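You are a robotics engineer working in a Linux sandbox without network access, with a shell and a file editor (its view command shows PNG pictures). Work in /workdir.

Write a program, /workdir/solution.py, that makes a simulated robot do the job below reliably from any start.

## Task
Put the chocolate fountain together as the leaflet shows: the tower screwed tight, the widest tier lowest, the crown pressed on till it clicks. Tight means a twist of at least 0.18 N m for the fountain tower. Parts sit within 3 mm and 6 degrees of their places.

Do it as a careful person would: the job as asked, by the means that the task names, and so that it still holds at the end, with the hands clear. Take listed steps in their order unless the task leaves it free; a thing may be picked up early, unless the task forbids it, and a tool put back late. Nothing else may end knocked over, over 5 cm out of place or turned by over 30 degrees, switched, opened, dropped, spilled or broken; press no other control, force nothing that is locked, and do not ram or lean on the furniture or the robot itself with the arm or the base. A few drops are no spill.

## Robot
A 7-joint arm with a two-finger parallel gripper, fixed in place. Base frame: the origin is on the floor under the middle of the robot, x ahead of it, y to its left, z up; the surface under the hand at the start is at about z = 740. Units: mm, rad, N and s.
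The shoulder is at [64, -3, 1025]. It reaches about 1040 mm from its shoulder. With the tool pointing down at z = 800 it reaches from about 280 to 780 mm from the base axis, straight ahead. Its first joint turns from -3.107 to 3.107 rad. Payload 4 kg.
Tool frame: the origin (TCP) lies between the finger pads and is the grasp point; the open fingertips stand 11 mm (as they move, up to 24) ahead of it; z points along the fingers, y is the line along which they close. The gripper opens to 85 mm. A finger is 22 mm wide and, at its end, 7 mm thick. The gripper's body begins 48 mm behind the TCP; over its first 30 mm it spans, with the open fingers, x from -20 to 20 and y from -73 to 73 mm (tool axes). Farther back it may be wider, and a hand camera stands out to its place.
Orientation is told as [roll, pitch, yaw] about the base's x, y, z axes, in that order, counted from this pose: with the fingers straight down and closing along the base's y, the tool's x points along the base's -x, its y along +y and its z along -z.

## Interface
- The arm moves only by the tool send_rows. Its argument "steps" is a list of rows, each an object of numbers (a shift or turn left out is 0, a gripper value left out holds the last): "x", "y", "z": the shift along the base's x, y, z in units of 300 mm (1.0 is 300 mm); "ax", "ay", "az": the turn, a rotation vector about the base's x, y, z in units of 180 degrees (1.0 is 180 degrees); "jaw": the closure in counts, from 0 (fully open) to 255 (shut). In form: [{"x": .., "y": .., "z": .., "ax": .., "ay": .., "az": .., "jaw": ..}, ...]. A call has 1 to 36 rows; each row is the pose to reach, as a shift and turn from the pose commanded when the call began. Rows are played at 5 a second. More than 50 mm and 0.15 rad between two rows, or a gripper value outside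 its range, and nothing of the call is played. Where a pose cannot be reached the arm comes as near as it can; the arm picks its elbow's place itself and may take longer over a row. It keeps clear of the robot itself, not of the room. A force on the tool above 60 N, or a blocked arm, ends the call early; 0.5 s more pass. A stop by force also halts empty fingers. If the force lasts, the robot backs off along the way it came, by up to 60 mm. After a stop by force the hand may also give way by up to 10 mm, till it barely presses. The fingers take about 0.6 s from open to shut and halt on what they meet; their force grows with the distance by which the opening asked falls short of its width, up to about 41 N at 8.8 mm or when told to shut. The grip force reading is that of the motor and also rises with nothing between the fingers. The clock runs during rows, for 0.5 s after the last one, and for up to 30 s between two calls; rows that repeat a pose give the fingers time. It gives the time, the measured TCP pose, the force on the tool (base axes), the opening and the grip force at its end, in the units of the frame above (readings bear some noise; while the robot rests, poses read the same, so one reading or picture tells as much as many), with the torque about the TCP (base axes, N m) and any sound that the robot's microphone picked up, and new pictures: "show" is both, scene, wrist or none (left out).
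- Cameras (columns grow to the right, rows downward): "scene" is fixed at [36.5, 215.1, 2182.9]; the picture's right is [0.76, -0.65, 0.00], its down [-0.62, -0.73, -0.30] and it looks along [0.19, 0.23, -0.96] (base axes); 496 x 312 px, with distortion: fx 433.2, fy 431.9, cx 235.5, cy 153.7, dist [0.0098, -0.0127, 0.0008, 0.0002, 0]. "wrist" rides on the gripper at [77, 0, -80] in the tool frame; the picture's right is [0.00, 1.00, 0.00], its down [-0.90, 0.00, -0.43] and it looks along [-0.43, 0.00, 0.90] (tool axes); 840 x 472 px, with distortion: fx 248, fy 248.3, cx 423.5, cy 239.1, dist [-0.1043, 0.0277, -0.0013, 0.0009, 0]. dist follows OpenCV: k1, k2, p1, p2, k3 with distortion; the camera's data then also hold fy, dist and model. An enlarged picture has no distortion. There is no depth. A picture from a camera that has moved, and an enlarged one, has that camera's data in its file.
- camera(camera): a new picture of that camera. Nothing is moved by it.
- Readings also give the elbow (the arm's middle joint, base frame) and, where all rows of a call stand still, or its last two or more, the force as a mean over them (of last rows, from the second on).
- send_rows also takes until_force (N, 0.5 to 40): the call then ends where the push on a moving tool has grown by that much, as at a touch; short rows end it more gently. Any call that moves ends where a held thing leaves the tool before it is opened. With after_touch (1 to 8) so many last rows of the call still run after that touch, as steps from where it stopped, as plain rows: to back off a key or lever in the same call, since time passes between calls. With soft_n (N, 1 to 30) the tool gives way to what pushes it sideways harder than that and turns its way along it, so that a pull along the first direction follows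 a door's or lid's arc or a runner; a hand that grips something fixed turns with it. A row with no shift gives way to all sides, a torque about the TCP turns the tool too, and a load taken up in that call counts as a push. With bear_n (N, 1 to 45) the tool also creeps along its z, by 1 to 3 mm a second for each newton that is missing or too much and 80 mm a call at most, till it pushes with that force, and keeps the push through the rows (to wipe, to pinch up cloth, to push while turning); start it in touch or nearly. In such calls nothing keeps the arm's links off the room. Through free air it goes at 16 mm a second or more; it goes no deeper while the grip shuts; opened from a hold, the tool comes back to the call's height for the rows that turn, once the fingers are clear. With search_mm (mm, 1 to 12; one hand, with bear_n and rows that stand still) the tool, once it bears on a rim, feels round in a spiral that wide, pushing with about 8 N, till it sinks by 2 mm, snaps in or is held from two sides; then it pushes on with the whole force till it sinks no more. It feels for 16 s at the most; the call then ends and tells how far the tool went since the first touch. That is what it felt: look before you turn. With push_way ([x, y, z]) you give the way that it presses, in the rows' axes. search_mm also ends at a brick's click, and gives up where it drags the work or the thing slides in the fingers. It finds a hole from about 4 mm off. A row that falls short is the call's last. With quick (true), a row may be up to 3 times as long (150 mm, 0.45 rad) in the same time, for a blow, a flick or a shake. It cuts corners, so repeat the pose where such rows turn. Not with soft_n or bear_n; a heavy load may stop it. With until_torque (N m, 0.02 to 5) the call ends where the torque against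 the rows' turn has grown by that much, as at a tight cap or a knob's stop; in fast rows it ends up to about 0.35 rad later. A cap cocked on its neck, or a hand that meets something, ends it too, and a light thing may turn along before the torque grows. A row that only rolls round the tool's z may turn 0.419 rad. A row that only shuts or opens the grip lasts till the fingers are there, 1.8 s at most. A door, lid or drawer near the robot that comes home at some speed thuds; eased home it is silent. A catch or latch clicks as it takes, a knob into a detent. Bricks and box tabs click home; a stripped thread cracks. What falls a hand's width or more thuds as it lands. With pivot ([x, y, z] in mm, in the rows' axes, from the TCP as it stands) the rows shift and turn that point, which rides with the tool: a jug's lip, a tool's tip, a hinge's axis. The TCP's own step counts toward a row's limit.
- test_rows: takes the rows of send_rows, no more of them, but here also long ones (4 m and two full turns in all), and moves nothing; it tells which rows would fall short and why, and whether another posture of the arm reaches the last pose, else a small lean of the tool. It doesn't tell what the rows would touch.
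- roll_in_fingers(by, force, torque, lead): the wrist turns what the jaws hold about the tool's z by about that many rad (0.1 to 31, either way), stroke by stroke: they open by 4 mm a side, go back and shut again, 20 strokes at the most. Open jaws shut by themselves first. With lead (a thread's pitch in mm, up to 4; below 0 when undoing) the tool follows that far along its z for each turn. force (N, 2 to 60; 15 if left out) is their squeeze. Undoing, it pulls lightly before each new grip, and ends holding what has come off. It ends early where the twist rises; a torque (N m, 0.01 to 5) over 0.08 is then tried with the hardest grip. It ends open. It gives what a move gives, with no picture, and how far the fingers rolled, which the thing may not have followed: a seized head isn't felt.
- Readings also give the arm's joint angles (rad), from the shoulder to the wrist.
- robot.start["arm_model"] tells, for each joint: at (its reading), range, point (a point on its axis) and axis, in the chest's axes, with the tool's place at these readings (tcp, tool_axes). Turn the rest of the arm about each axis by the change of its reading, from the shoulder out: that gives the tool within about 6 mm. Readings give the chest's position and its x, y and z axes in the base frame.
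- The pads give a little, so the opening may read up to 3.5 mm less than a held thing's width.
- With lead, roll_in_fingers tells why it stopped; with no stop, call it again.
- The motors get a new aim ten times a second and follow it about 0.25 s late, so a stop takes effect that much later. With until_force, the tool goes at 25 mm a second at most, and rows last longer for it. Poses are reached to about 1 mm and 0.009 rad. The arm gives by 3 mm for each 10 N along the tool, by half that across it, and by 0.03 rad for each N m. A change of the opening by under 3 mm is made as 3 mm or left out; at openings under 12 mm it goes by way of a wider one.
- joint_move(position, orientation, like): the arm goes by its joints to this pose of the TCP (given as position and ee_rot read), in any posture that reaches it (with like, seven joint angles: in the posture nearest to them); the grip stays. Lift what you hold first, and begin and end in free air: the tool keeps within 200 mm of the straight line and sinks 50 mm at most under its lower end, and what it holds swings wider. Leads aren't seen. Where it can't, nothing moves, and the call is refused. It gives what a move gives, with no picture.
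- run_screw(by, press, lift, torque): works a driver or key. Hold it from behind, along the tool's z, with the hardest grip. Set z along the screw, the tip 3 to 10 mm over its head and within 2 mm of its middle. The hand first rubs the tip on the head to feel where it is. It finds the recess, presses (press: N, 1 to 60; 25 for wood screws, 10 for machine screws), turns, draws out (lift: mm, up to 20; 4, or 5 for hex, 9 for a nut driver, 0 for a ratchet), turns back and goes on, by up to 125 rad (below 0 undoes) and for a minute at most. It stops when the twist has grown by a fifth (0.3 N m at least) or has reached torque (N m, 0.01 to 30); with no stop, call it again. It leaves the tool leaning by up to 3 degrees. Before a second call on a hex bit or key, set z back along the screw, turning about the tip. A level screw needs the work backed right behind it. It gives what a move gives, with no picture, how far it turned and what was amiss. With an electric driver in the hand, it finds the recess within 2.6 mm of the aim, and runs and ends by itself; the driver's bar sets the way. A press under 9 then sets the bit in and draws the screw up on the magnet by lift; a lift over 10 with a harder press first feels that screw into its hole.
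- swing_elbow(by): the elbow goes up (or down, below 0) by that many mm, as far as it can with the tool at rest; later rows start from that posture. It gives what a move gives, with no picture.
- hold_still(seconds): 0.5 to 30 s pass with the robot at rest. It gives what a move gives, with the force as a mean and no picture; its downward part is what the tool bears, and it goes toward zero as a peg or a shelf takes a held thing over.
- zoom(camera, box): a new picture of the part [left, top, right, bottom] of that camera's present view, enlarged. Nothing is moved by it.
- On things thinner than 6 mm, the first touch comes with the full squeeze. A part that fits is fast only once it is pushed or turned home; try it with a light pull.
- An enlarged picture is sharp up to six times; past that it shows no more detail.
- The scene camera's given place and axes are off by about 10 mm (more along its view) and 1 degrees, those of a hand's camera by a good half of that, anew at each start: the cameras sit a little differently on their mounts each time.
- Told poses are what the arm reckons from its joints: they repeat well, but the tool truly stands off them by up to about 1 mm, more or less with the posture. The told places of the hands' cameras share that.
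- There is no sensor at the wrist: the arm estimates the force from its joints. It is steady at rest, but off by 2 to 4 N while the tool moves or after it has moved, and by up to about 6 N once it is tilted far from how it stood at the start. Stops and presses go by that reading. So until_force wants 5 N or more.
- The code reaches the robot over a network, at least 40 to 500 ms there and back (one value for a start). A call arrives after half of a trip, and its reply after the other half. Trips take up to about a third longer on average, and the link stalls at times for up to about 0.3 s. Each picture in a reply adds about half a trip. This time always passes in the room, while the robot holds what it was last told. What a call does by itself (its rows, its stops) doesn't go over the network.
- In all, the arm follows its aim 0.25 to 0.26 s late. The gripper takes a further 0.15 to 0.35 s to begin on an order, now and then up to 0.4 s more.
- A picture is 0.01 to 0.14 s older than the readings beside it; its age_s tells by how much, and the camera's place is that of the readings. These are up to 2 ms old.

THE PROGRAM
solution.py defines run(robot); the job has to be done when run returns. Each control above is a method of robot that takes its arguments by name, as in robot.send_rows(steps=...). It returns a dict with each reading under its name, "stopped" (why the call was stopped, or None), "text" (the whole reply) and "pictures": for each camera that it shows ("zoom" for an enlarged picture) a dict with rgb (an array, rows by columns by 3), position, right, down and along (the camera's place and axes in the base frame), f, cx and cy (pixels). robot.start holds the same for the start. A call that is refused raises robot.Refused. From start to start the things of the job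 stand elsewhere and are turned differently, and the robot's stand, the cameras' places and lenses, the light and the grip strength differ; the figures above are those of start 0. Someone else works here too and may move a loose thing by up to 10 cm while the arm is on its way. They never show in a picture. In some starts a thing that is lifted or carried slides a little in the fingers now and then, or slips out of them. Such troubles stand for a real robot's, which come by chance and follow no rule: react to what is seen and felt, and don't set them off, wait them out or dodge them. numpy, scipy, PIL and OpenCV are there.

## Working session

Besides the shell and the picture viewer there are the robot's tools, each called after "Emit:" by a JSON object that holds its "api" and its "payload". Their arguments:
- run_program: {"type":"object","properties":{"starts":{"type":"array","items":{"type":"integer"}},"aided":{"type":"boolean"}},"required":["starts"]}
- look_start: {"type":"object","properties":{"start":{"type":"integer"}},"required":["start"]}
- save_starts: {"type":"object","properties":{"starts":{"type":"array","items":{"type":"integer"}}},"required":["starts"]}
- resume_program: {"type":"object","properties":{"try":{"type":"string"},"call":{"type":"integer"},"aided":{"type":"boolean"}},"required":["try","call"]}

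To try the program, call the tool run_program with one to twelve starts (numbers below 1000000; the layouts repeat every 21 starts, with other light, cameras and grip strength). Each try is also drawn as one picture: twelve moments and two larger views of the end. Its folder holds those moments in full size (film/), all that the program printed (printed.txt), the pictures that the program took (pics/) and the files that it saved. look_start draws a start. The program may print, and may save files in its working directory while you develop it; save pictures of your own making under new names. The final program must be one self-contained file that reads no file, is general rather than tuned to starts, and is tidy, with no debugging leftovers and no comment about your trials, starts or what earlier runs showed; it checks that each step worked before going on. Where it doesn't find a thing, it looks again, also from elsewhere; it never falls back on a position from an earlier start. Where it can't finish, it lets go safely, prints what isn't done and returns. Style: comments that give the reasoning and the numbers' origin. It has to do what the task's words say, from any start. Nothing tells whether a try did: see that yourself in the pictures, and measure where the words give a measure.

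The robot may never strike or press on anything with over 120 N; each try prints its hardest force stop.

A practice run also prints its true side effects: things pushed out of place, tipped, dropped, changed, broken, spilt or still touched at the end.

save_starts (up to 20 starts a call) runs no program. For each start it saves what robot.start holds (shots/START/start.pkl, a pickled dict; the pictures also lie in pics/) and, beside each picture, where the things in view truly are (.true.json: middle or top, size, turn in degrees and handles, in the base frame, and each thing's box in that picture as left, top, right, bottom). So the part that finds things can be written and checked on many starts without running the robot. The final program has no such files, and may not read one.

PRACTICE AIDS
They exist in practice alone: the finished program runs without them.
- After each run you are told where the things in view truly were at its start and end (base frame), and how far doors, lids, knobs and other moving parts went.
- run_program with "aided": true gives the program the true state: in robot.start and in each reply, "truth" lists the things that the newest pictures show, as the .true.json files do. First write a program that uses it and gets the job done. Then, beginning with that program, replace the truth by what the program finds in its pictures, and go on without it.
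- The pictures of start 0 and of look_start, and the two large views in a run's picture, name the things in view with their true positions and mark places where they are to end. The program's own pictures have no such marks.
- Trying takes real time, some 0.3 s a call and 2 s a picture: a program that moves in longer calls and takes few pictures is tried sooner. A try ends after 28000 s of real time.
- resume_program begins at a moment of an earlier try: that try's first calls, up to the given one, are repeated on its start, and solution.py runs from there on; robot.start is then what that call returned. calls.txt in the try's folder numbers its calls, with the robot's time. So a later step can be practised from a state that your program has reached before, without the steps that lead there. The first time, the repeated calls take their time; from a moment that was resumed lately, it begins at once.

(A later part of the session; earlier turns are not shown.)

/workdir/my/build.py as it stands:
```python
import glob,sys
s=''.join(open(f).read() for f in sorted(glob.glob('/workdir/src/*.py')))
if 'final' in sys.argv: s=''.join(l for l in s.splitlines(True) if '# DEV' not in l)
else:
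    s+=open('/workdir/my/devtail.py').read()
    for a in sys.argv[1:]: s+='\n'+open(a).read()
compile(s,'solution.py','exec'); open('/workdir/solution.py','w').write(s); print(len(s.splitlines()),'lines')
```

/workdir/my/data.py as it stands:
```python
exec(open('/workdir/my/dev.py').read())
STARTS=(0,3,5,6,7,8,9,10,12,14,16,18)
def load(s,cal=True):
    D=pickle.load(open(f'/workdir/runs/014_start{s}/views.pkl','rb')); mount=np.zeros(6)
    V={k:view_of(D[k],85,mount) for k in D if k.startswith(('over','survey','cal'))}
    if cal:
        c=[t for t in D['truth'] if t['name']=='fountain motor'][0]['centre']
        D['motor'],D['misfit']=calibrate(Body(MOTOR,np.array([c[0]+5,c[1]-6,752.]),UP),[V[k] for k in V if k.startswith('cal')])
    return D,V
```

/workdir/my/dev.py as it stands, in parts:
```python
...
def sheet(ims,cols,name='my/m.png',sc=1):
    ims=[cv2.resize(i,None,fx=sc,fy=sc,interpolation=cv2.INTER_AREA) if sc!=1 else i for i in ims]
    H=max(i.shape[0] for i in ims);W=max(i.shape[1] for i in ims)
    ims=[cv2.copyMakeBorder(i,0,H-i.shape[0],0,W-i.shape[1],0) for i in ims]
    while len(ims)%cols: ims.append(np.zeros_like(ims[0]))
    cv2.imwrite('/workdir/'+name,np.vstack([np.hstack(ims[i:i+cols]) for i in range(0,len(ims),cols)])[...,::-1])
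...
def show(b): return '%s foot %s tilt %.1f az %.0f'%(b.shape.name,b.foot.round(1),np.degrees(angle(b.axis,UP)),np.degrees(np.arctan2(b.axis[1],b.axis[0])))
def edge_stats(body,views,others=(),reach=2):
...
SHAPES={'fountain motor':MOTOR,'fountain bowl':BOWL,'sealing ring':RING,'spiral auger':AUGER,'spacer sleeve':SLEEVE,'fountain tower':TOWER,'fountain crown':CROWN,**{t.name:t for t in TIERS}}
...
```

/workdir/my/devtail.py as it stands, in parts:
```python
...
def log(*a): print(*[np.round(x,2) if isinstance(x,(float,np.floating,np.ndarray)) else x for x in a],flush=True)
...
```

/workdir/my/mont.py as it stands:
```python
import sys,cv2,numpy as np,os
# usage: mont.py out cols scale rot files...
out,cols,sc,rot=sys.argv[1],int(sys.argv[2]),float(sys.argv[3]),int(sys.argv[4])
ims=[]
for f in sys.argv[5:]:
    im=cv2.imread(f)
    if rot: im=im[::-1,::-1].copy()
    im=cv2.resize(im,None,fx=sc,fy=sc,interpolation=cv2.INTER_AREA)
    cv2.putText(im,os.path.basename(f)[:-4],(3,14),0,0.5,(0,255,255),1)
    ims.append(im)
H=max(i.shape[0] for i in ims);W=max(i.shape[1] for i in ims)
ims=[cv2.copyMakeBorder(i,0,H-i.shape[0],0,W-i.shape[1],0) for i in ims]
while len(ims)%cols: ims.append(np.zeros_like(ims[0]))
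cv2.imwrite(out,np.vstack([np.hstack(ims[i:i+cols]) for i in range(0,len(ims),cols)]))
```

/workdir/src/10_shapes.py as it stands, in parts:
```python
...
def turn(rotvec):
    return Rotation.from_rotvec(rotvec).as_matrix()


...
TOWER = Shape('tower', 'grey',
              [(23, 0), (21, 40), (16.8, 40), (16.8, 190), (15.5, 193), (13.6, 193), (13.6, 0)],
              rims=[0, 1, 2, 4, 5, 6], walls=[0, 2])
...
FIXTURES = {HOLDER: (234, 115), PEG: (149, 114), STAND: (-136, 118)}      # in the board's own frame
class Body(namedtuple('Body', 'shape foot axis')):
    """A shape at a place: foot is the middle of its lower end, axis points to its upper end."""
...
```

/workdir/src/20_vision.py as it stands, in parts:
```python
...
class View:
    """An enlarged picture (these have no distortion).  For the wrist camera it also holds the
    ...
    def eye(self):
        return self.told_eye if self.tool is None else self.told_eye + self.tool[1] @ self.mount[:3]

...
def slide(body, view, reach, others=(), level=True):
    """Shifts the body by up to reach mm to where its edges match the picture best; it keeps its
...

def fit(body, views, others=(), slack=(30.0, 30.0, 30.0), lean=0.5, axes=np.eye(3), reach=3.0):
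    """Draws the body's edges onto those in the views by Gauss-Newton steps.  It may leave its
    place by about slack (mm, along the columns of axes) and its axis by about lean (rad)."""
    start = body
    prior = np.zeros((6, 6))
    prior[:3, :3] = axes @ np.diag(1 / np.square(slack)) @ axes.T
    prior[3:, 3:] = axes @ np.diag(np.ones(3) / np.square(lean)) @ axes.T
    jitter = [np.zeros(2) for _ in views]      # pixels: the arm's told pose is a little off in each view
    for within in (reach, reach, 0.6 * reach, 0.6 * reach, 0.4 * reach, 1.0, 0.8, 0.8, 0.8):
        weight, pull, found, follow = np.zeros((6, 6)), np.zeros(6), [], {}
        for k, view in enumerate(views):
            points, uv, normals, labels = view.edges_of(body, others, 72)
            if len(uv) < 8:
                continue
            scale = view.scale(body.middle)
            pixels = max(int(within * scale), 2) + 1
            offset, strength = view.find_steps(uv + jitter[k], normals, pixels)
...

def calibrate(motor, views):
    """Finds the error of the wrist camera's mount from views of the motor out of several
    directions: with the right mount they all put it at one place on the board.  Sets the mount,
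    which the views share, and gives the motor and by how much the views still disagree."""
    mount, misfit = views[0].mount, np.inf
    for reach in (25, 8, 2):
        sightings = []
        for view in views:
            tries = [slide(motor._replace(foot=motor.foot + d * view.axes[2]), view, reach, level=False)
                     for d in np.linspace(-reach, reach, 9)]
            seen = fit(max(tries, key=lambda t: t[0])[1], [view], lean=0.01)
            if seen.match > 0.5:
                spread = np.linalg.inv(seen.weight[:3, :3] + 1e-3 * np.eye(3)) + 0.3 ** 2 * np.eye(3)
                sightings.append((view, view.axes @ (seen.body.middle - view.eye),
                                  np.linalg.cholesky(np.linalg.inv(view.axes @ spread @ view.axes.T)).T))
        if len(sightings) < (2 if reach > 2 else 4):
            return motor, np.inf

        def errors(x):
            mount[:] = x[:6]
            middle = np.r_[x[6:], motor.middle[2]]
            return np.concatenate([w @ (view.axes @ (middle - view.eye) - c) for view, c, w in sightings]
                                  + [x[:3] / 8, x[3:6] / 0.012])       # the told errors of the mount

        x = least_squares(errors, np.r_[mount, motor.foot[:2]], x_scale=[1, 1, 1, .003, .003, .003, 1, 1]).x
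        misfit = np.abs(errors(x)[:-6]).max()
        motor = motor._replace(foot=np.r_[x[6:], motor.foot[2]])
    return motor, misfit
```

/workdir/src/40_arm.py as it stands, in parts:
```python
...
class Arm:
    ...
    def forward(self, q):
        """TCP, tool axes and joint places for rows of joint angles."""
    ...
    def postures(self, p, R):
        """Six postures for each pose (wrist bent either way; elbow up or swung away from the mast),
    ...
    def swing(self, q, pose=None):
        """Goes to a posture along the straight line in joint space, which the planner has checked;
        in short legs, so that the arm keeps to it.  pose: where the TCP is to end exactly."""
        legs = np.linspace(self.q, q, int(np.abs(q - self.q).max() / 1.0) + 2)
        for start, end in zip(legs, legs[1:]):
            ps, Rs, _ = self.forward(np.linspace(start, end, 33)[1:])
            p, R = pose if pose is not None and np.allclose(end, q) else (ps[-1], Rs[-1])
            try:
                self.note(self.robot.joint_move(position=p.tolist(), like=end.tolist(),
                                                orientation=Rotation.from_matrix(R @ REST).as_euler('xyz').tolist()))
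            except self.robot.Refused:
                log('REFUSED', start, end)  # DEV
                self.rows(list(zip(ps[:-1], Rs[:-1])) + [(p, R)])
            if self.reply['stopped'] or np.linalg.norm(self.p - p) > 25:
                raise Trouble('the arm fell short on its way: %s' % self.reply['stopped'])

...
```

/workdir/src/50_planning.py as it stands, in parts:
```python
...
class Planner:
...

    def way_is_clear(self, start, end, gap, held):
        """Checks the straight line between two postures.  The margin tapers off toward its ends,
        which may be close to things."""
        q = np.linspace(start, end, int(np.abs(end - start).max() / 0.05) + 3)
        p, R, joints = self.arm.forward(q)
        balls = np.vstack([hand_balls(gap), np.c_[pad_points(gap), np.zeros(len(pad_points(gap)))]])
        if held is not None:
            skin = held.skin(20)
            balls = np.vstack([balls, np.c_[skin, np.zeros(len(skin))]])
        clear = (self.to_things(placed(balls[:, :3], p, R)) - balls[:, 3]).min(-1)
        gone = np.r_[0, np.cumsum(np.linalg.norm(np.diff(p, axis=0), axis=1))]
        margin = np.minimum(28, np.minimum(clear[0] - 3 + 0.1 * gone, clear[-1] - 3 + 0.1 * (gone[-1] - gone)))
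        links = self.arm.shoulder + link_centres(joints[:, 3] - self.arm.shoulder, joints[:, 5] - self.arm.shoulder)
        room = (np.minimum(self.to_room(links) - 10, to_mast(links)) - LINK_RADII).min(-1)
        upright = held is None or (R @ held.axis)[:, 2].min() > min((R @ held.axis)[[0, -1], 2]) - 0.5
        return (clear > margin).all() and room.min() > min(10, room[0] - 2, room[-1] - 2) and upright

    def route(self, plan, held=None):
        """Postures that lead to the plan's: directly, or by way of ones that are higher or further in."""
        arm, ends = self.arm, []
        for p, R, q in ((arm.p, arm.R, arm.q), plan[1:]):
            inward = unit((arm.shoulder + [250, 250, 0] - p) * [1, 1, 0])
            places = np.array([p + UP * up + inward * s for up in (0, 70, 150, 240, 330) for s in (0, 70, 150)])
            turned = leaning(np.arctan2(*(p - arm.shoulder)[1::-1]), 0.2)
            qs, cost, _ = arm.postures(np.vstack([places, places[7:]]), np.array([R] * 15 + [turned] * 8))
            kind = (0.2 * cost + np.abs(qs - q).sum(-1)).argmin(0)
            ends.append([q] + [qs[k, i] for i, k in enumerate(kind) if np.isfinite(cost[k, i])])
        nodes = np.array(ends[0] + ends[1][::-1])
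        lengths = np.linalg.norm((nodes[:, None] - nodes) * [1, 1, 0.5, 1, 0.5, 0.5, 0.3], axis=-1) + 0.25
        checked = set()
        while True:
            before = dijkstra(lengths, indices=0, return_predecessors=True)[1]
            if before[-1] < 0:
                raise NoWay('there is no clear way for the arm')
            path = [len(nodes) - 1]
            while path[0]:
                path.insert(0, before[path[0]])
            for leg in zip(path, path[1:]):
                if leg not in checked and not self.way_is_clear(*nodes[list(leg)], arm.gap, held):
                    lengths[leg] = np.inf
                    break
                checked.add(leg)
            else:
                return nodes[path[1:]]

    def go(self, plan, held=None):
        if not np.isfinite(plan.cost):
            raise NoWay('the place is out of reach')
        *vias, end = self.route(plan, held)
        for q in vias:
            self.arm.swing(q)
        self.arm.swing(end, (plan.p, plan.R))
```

View /workdir/runs/016_start3/film.png

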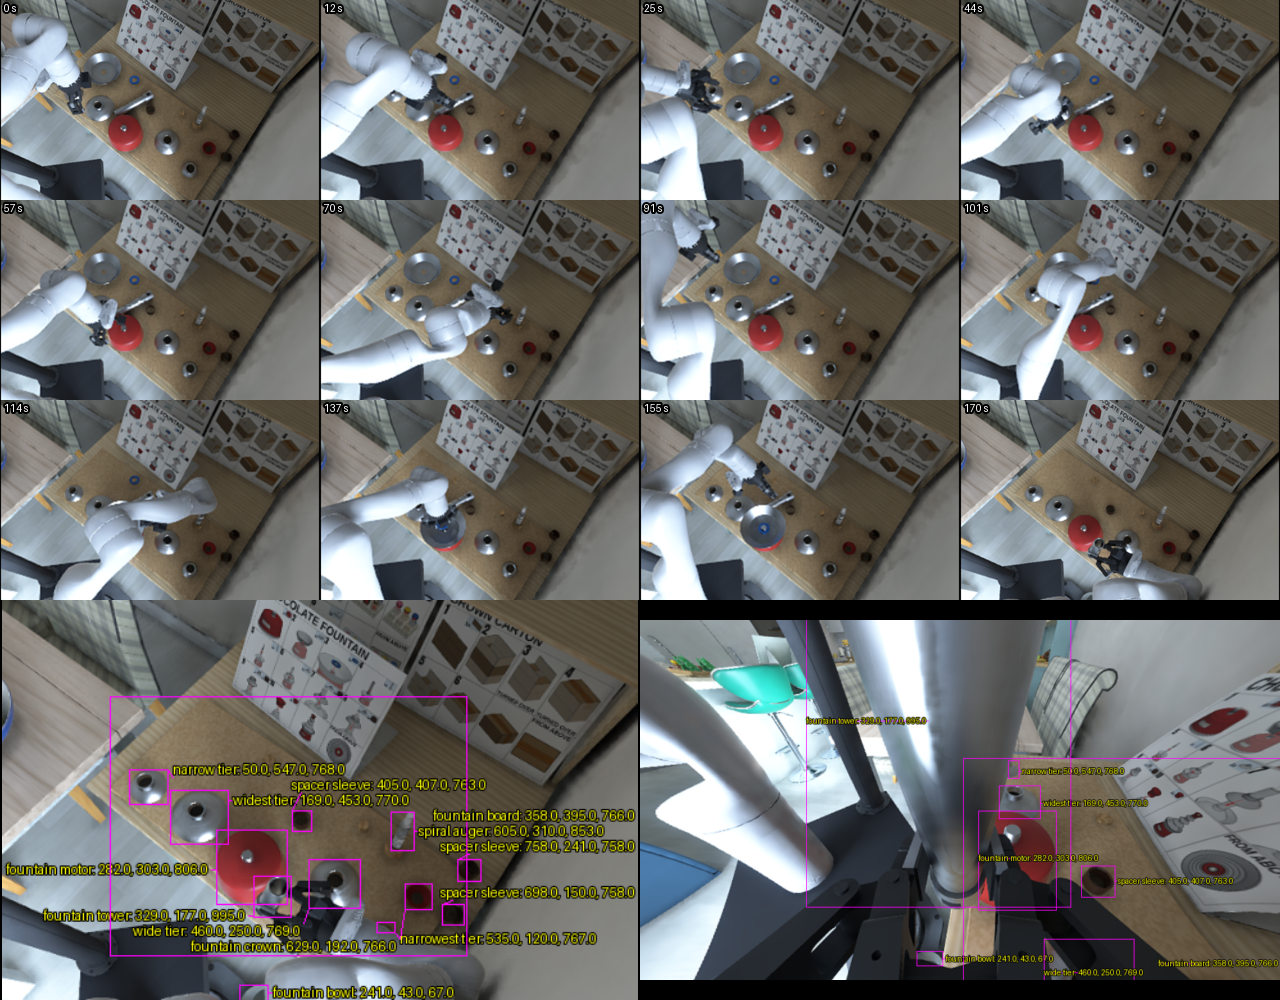

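```bash
cd /workdir && python3 - <<'EOF'
p='/workdir/src/40_arm.py'; s=open(p).read()
s=s.replace('''            if self.reply['stopped'] or np.linalg.norm(self.p - p) > 25:
''','''            if self.reply['stopped'] or np.abs(self.q - end).max() > 0.1: log('  SWING', start, end, self.q, p, self.p, self.reply['elbow'], self.reply['text'][:150])  # DEV
            if self.reply['stopped'] or np.linalg.norm(self.p - p) > 25:
''',1); open(p,'w').write(s)
p='/workdir/src/50_planning.py'; s=open(p).read()
s=s.replace('''        for q in vias:
''','''        if held is not None: log('  route', np.array([self.arm.q] + vias + [end]), self.arm.forward(np.array([self.arm.q] + vias + [end]))[0])  # DEV
        for q in vias:
''',1); open(p,'w').write(s)
EOF
python3 my/build.py; cat runs/016_start0/printed.txt | head -50
```

```text
1390 lines
table 0.12 [332.4  581.73 752.  ] -45.39 [453.5 270. ] motor [(array([250.71, 527.84, 752.  ]), array([0., 0., 1.]))]
calibrated 1.27 [ 8.4   5.27 -6.47] [-0.05  0.29  0.08] [261.37 524.57 752.  ]
stack 0.76 0.85 [ 0.02  0.05 -0.26]
  found bowl foot [114.6 788.9 755. ] tilt 1.1 az 174 0.71
  found sealing ring foot [263.6 719.3 760.6] tilt 1.3 az -167 0.86
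  found crown foot [496.1 197.2 751.1] tilt 0.8 az -46 0.78
  found widest tier foot [ 86.2 596.5 752.1] tilt 0.5 az -126 0.83
  found wide tier foot [330.  345.  751.5] tilt 0.7 az -128 0.73
  found narrow tier foot [-33.  689.7 752.4] tilt 1.5 az -105 0.71
  found narrowest tier foot [413.4 242.6 751.6] tilt 3.7 az -171 0.69
  found auger foot [522.6 455.1 752.8] tilt 0.1 az -30 0.86
  found tower foot [470.2 601.3 781.3] tilt 93.6 az -116 0.56
  found spacer sleeve foot [612.1 319.7 750.9] tilt 1.3 az 174 0.73
  found spacer sleeve foot [226.4 380.9 751.6] tilt 0.7 az 120 0.64
  found spacer sleeve foot [544.  356.8 753.2] tilt 3.0 az 176 0.63
    [dbg 001 survey]
grip bowl 1.34 tilt 0.0 [  0.   -54.03  86.07] open 22.0
  seen bowl foot [116.4 787.6 754.7] tilt 1.1 az 158 moved [ 1.83 -1.22 -0.26] 0.48 0.51
    [dbg 002 take]
  seen bowl foot [116.1 787.8 754.4] tilt 0.9 az 151 moved [-0.19  0.21 -0.29] 0.48 0.47
    [dbg 003 take]
  gap 4.3 38.5 [-1.8, -1.1, 0.5]
  held [0.48 1.62 0.15] [ 0.11 -0.42  0.27] y -63.17 [np.float64(0.8), np.float64(0.5), np.float64(0.4), np.float64(0.21), np.float64(0.2)]
    [dbg 004 held]
  vantage 70.0 -120.0 2.26 45
  vantage -70.0 -70.0 1.69 54
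  guide [ 0.76 -0.59 -0.64] 0.68 0.63
    [dbg 005 guide]
  held [-1.69 -0.08  3.82] [ 0.26 -1.97  1.28] y -63.15 [np.float64(0.67), np.float64(0.77), np.float64(0.33), np.float64(0.25), np.float64(0.19)]
    [dbg 006 held]
  down stopped in row 7: the force on the tool changed by as much as was asked; the commanded pose now lies on the row's line, as far along as the tool got [-0.02 -0.01  1.58] [0.9, 0.0, -2.6] [-0.04, -0.01, 0.1]
  held [ 0.56 -0.46 -1.46] [ 0.16 -0.11  0.08] y -63.56 [np.float64(0.76), np.float64(0.29), np.float64(0.33), np.float64(0.21), np.float64(0.23)]
    [dbg 007 held]
  part at bowl foot [262.7 524.9 838.8] tilt 0.1 az -7 seat [262.14 524.03 836.36]
  TRUTH fountain motor [261.0, 524.0, 806.0] [752.0, 860.0] tilt 0 yaw -45.0
  TRUTH fountain bowl [260.0, 524.0, 858.0] [837.0, 880.0] tilt 0 yaw -24.0
  TRUTH fountain motor [261.0, 524.0, 806.0] [752.0, 860.0] tilt 0 yaw -45.0
  TRUTH fountain bowl [260.0, 525.0, 858.0] [837.0, 879.0] tilt 0 yaw -24.0
grip sealing ring 1.55 tilt 15.0 [-3.75  0.   24.04] open 66
  seen sealing ring foot [264.2 719.4 760.1] tilt 1.8 az 144 moved [ 0.64  0.19 -0.52] 0.9 0.97
    [dbg 008 take]
  seen sealing ring foot [264.2 719.4 760.2] tilt 0.7 az 157 moved [ 0.03 -0.05  0.14] 0.92 0.98
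    [dbg 009 take]
  gap 46.7 40.7 [0.2, -0.9, -0.9]
  held [-0.25  0.86 -0.79] [-0.65  0.32 -0.17] y 0.75 [np.float64(0.74), np.float64(0.77), np.float64(0.92), np.float64(0.76), np.float64(0.92)]
    [dbg 010 held]
  vantage 20.0 -35.0 0.62 54
  vantage -20.0 -35.0 0.68 54
  guide [-0.51  0.81 -0.53] 0.85 0.0
    [dbg 011 guide]
```

Emit:
{"api": "run_program", "payload": {"starts": [3], "aided": true}}

```text
start 3: the program crashed; ended at 165 s after 102 calls; force stops 0; side effects: choc bowl on the floor; choc seal on the floor; choc tower is still touched; picture: runs/017_start3/film.png
truly, at the start (base frame, mm): fountain motor middle [283.0, 304.0, 806.0], turned 136.0 degrees; fountain bowl middle [199.0, 646.0, 773.0], turned -45.0 degrees; sealing ring middle [347.0, 575.0, 763.0], turned -45.0 degrees; spiral auger middle [605.0, 310.0, 853.0], turned -45.0 degrees; widest tier middle [169.0, 453.0, 770.0], turned -45.0 degrees; spacer sleeve middle [698.0, 150.0, 758.0], turned 98.0 degrees; wide tier middle [460.0, 250.0, 769.0], turned -126.0 degrees; spacer sleeve middle [405.0, 407.0, 763.0], turned 2.0 degrees; narrow tier middle [50.0, 547.0, 768.0], turned -45.0 degrees; spacer sleeve middle [758.0, 241.0, 758.0], turned 34.0 degrees; narrowest tier middle [535.0, 120.0, 767.0], turned 141.0 degrees; fountain tower middle [332.0, 442.0, 772.0], turned -157.0 degrees; fountain crown middle [629.0, 192.0, 766.0], turned 129.0 degrees; fountain board middle [358.0, 395.0, 766.0], turned -45.0 degrees
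truly, at the end (base frame, mm): fountain motor middle [283.0, 304.0, 806.0], turned 136.0 degrees; fountain bowl middle [423.0, 186.0, 21.0], turned -47.0 degrees; sealing ring middle [115.0, -495.0, 23.0], turned 66.0 degrees; spiral auger middle [605.0, 310.0, 853.0], turned -45.0 degrees; widest tier middle [169.0, 453.0, 770.0], turned -45.0 degrees; spacer sleeve middle [698.0, 150.0, 758.0], turned 98.0 degrees; wide tier middle [460.0, 250.0, 769.0], turned -126.0 degrees; spacer sleeve middle [405.0, 407.0, 763.0], turned 2.0 degrees; narrow tier middle [50.0, 547.0, 768.0], turned -45.0 degrees; spacer sleeve middle [758.0, 241.0, 758.0], turned 34.0 degrees; narrowest tier middle [535.0, 120.0, 767.0], turned 141.0 degrees; fountain tower middle [329.0, 168.0, 978.0], turned -50.0 degrees; fountain crown middle [629.0, 192.0, 766.0], turned 129.0 degrees; fountain board middle [358.0, 395.0, 766.0], turned -45.0 degrees
 0.07, 0.04]
  held [0.04 0.04 0.06] [-0.06  0.17 -0.  ] y -0.06 [np.float64(0.98), np.float64(0.77), np.float64(0.98), np.float64(0.77), np.float64(0.68)]
    [dbg 013 held]
  part at sealing ring foot [283.6 303.1 841.1] tilt 0.3 az -138 seat [283.76 303.34 840.02]
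  TRUTH fountain motor [283.0, 304.0, 806.0] [752.0, 860.0] tilt 0 yaw 136.0
  TRUTH sealing ring [282.0, 304.0, 845.0] [841.0, 848.0] tilt 0 yaw -55.0
  TRUTH fountain motor [283.0, 304.0, 806.0] [752.0, 860.0] tilt 0 yaw 136.0
  TRUTH sealing ring [282.0, 304.0, 844.0] [841.0, 847.0] tilt 0 yaw -55.0
grip tower 2.22 tilt 75.0 [-72.44   0.    31.36] open 51.6
  seen tower foot [414.5 477.3 784.4] tilt 95.8 az -155 moved [-4.4  -7.1  -0.41] 0.58 0.28
    [dbg 014 take]
  seen tower foot [419.  476.4 779.9] tilt 94.1 az -156 moved [ 3.61  0.46 -1.59] 0.59 0.17
    [dbg 015 take]
  gap 33.6 37.7 [2.0, 0.2, -1.2]
  route [[ 1.25  0.78 -0.01  1.6   0.61  0.87  1.9 ]
 [ 1.26  0.67  0.    1.54  0.54  1.01  2.02]
 [-0.07  0.85  0.    1.6  -0.63  1.87  2.74]
 [ 0.22  0.79  0.    1.76 -0.88  1.68  2.68]] [[345.73 448.18 820.81]
 [344.47 448.71 890.76]
 [346.13 156.24 978.96]
 [293.09 296.64 978.97]]
  SWING [ 0.58  0.76 -0.03  1.57 -0.03  1.45  2.37] [-0.07  0.85  0.    1.6  -0.63  1.87  2.74] [-0.04  0.84 -0.06  1.6  -0.56  1.81  2.68] [346.13 156.24 978.96] [335.4 162.6 965.3] [371.8, -17.9, 1305.8] clock: 165.3
position: [335.4, 162.6, 965.3]
ee_rot: [-0.125, 1.23, -0.731]
wrist_force: [-3.4, -1.0, 0.3]
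torque: [-0.26, -0.06, -0.27]
finger_gap: 3
Traceback (most recent call last):
  File "solution.py", line 1365, in run
    Job(robot).run()
    ~~~~~~~~~~~~~~^^
  File "solution.py", line 1361, in run
    self.put_on(step)
    ~~~~~~~~~~~^^^^^^
  File "solution.py", line 1329, in put_on
    planner.go(planner.plan_place(seat, rise, self.grip.held, self.grip.width), self.grip.held)
    ~~~~~~~~~~^^^^^^^^^^^^^^^^^^^^^^^^^^^^^^^^^^^^^^^^^^^^^^^^^^^^^^^^^^^^^^^^^^^^^^^^^^^^^^^^^
  File "solution.py", line 1068, in go
    self.arm.swing(q)
    ~~~~~~~~~~~~~~^^^
  File "solution.py", line 858, in swing
    raise Trouble('the arm fell short on its way: %s' % self.reply['stopped'])
<run_path>.Trouble: the arm fell short on its way: the arm was blocked; the commanded pose is now the measured one
```

```bash
cd /workdir && python3 my/mont.py my/m.png 2 0.9 0 runs/016_start0/dbg/014_take0.jpg runs/016_start0/dbg/015_take0.jpg runs/016_start3/dbg/014_take0.jpg runs/016_start3/dbg/015_take0.jpg runs/016_start0/dbg/016_held0.jpg runs/016_start0/dbg/017_guide0.jpg
```

```text
(no output)
```

View /workdir/my/m.png

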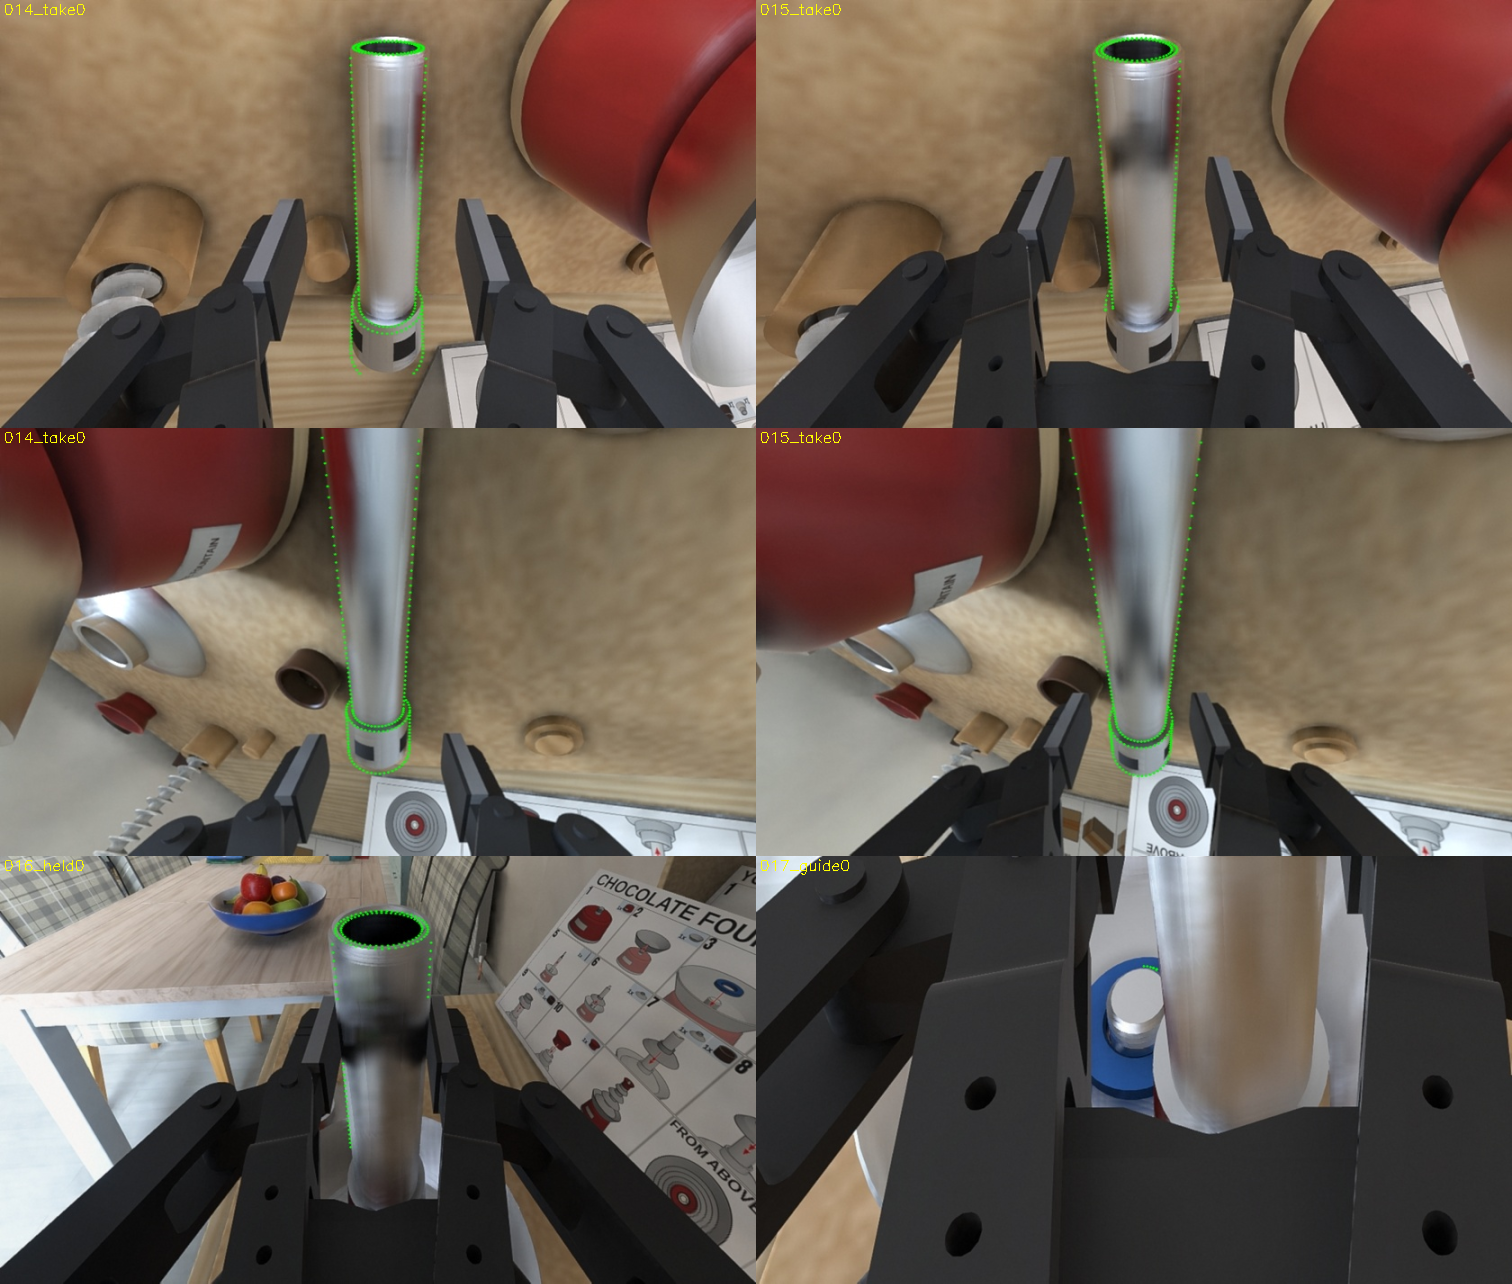

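```bash
cd /workdir && python3 - <<'EOF'
p='/workdir/src/20_vision.py'; s=open(p).read()
s=s.replace('''def fit(body, views, others=(), slack=(30.0, 30.0, 30.0), lean=0.5, axes=np.eye(3), reach=3.0):
    """Draws the body's edges onto those in the views by Gauss-Newton steps.  It may leave its
    place by about slack (mm, along the columns of axes) and its axis by about lean (rad)."""
    start = body
''','''def fit(start, views, others=(), slack=(30.0, 30.0, 30.0), lean=0.5, axes=np.eye(3), guess=None):
    """Draws the body's edges onto those in the views by Gauss-Newton steps.  It may leave its
    place by about slack (mm, along the columns of axes) and its axis by about lean (rad)."""
    body = guess or start
''',1)
s=s.replace("for within in (reach, reach, 0.6 * reach, 0.6 * reach, 0.4 * reach, 1.0, 0.8, 0.8, 0.8):","for within in (3.0, 3.0, 1.8, 1.8, 1.2, 1.0, 0.8, 0.8, 0.8):      # mm")
s=s.replace('''def calibrate(motor''','''def best_fit(start, views, others, slack, lean, axes=np.eye(3), tries=16):
    """Gleams on steel and edges that run side by side can catch a fit; so it is begun from several
    poses, drawn round the expected one and round the best so far."""
    draw = np.random.default_rng(0).standard_normal

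    def merit(seen):
        drift = np.r_[(seen.body.middle - start.middle) @ axes / slack, np.cross(start.axis, seen.body.axis) @ axes / lean]
        return seen.match - 0.01 * drift @ drift

    best = fit(start, views, others, slack, lean, axes)
    for k in range(tries):
        if best.match > 0.9:
            break
        base, spread = (best.body, 0.5) if k % 2 else (start, min(k / 4, 1))
        axis = turn(spread * axes @ (draw(3) * lean)) @ base.axis
        guess = Body(base.shape, base.middle + spread * axes @ (draw(3) * slack) - axis * base.shape.height / 2, axis)
        guess = slide(guess, views[k // 2 % len(views)], 2 * max(slack), others, level=False)[1]
        best = max(best, fit(start, views, others, slack, lean, axes, guess), key=merit)
    return best


def calibrate(motor''',1)
open(p,'w').write(s)

p='/workdir/src/50_planning.py'; s=open(p).read()
s=s.replace('''    def way_is_clear(self, start, end, gap, held):
        """Checks the straight line between two postures.  The margin tapers off toward its ends,
        which may be close to things."""
''','''    def way_is_clear(self, start, end, held, first, last):
        """Checks the straight line between two postures.  The margins taper off toward the first
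        and the last posture of a route, which may be close to things."""
        gap = self.arm.gap
''',1)
s=s.replace('''        margin = np.minimum(28, np.minimum(clear[0] - 3 + 0.1 * gone, clear[-1] - 3 + 0.1 * (gone[-1] - gone)))
''','',1)
s=s.replace('''        return (clear > margin).all() and room.min() > min(10, room[0] - 2, room[-1] - 2) and upright
''','''        margin, least = 28, 10
        if first:
            margin, least = np.minimum(margin, clear[0] - 3 + 0.1 * gone), min(least, room[0] - 2)
        if last:
            margin, least = np.minimum(margin, clear[-1] - 3 + 0.1 * (gone[-1] - gone)), min(least, room[-1] - 2)
        return (clear > margin).all() and room.min() > least and upright
''',1)
s=s.replace('''                if leg not in checked and not self.way_is_clear(*nodes[list(leg)], arm.gap, held):''','''                if leg not in checked and not self.way_is_clear(*nodes[list(leg)], held, leg[0] == 0, leg[1] == path[-1]):''',1)
open(p,'w').write(s)
EOF
cat >> my/dev.py <<'EOF'
BY={k.name:k for k in list(SHAPES.values())+list(FIXTURES)}
def load_dbg(f):
    D=pickle.load(open(f,'rb')); B=lambda t:None if t is None else Body(BY[t[0]],t[1],t[2]); V=[]
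    for v in D['views']:
        pic=dict(v['pic']); pic['rgb']=cv2.imdecode(pic['rgb'],1); V.append(View(pic,v['tool'],v['gap'],v['mount'])); V[-1].held=B(v['held'])
    return V,[B(t) for t in D['bodies']],[B(t) for t in D['others']]
def dbg(*a): pass
EOF
cat > my/t6.py <<'EOF'
exec(open('/workdir/my/dev.py').read())
ims=[]
for run,tr in (('016_start0',[429,513,772]),('016_start3',[332,442,772]),('017_start3',[332,442,772])):
    W,F,_=load_dbg(f'runs/{run}/dbg/001_survey.pkl'); b=[x for x in F if x.shape is TOWER][0]; O=[x for x in F if x is not b]
    t=time.time(); r=best_fit(b,W,O,(5,5,3),.04); print('survey',show(r.body),r.body.middle-tr,r.match,r.first,time.time()-t)
    V1,_,_=load_dbg(f'runs/{run}/dbg/014_take.pkl'); V2,_,_=load_dbg(f'runs/{run}/dbg/015_take.pkl')
    for V in (V1,V1+V2):
        t=time.time(); r=best_fit(b,V,O,(4,4,2),.04); print('  ',show(r.body),r.body.middle-tr,r.match,r.first,time.time()-t)
        ims.append(draw(V[-1],[r.body],O))
    edge_stats(r.body,V1+V2,O)
sheet(ims[:4],2,sc=.9)
EOF
python3 my/t6.py
```

```text
survey tower foot [474.5 599.5 775. ] tilt 92.0 az -118 [ 0.74  1.04 -0.42] 0.7734108934113336 0.8380793202841694 2.3629629611968994
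   tower foot [468.5 601.3 775.3] tilt 91.4 az -117 [-4.42  2.44  0.99] 0.7709397751421144 0.8869612417444513 0.6251778602600098
   tower foot [468.3 601.2 775.3] tilt 91.4 az -117 [-4.61  2.35  1.03] 0.757552335202771 0.8858000020144586 1.095858097076416
   edge 0 [23.  0.] ->  [22.93 -0.36] n 23 inl 0.96 str 0.21
   edge 1 [21. 40.] ->  [20.77 39.94] n 48 inl 0.90 str 0.37
   edge 2 [16.8 40. ] ->  [16.77 40.02] n 32 inl 0.88 str 0.23
   edge 4 [ 15.5 193. ] ->  [ 14.42 192.95] n 96 inl 0.59 str 0.33
   edge 5 [ 13.6 193. ] ->  [ 13.7  193.08] n 96 inl 0.91 str 0.75
   edge 100 [23.  0.] ->  [23. -0.] n 33 inl 0.79 str 0.20
   edge 102 [16.8 40. ] ->  [16.9 40. ] n 188 inl 0.93 str 0.34
survey tower foot [421.5 480.9 775.3] tilt 91.6 az -157 [0.9  0.75 0.57] 0.7432615695804592 0.6794042675668007 2.1767187118530273
   tower foot [421.7 475.4 776.6] tilt 91.6 az -158 [ 0.39 -3.04  1.98] 0.8779700253859992 0.8244018484338217 0.5402529239654541
   tower foot [422.2 475.5 776.2] tilt 91.6 az -158 [ 0.88 -3.04  1.58] 0.8514458673975352 0.7787695744675716 1.0519359111785889
   edge 0 [23.  0.] ->  [22.34 -1.64] n 44 inl 0.86 str 0.16
   edge 1 [21. 40.] ->  [20.54 39.58] n 62 inl 0.92 str 0.35
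   edge 2 [16.8 40. ] ->  [16.7  39.66] n 44 inl 1.00 str 0.33
   edge 100 [23.  0.] ->  [22.98 -0.  ] n 48 inl 0.81 str 0.20
   edge 102 [16.8 40. ] ->  [16.83 40.  ] n 166 inl 0.96 str 0.34
survey tower foot [421.2 480.7 775.6] tilt 91.6 az -157 [0.57 0.59 0.87] 0.7562909468584743 0.7162042324113391 2.148193359375
   tower foot [421.3 475.4 776.6] tilt 91.5 az -158 [ 0.05 -3.13  2.14] 0.8679389762632117 0.8309248920421866 0.5468182563781738
   tower foot [421.9 475.5 776.4] tilt 91.5 az -158 [ 0.59 -3.05  1.75] 0.849589127512241 0.7958961238721831 1.0487914085388184
   edge 0 [23.  0.] ->  [22.34 -1.58] n 44 inl 0.84 str 0.16
   edge 1 [21. 40.] ->  [20.58 39.63] n 62 inl 0.94 str 0.34
   edge 2 [16.8 40. ] ->  [16.87 39.99] n 44 inl 0.98 str 0.37
   edge 100 [23.  0.] ->  [22.8  -0.01] n 48 inl 0.71 str 0.21
   edge 102 [16.8 40. ] ->  [16.83 40.  ] n 169 inl 0.98 str 0.33
```

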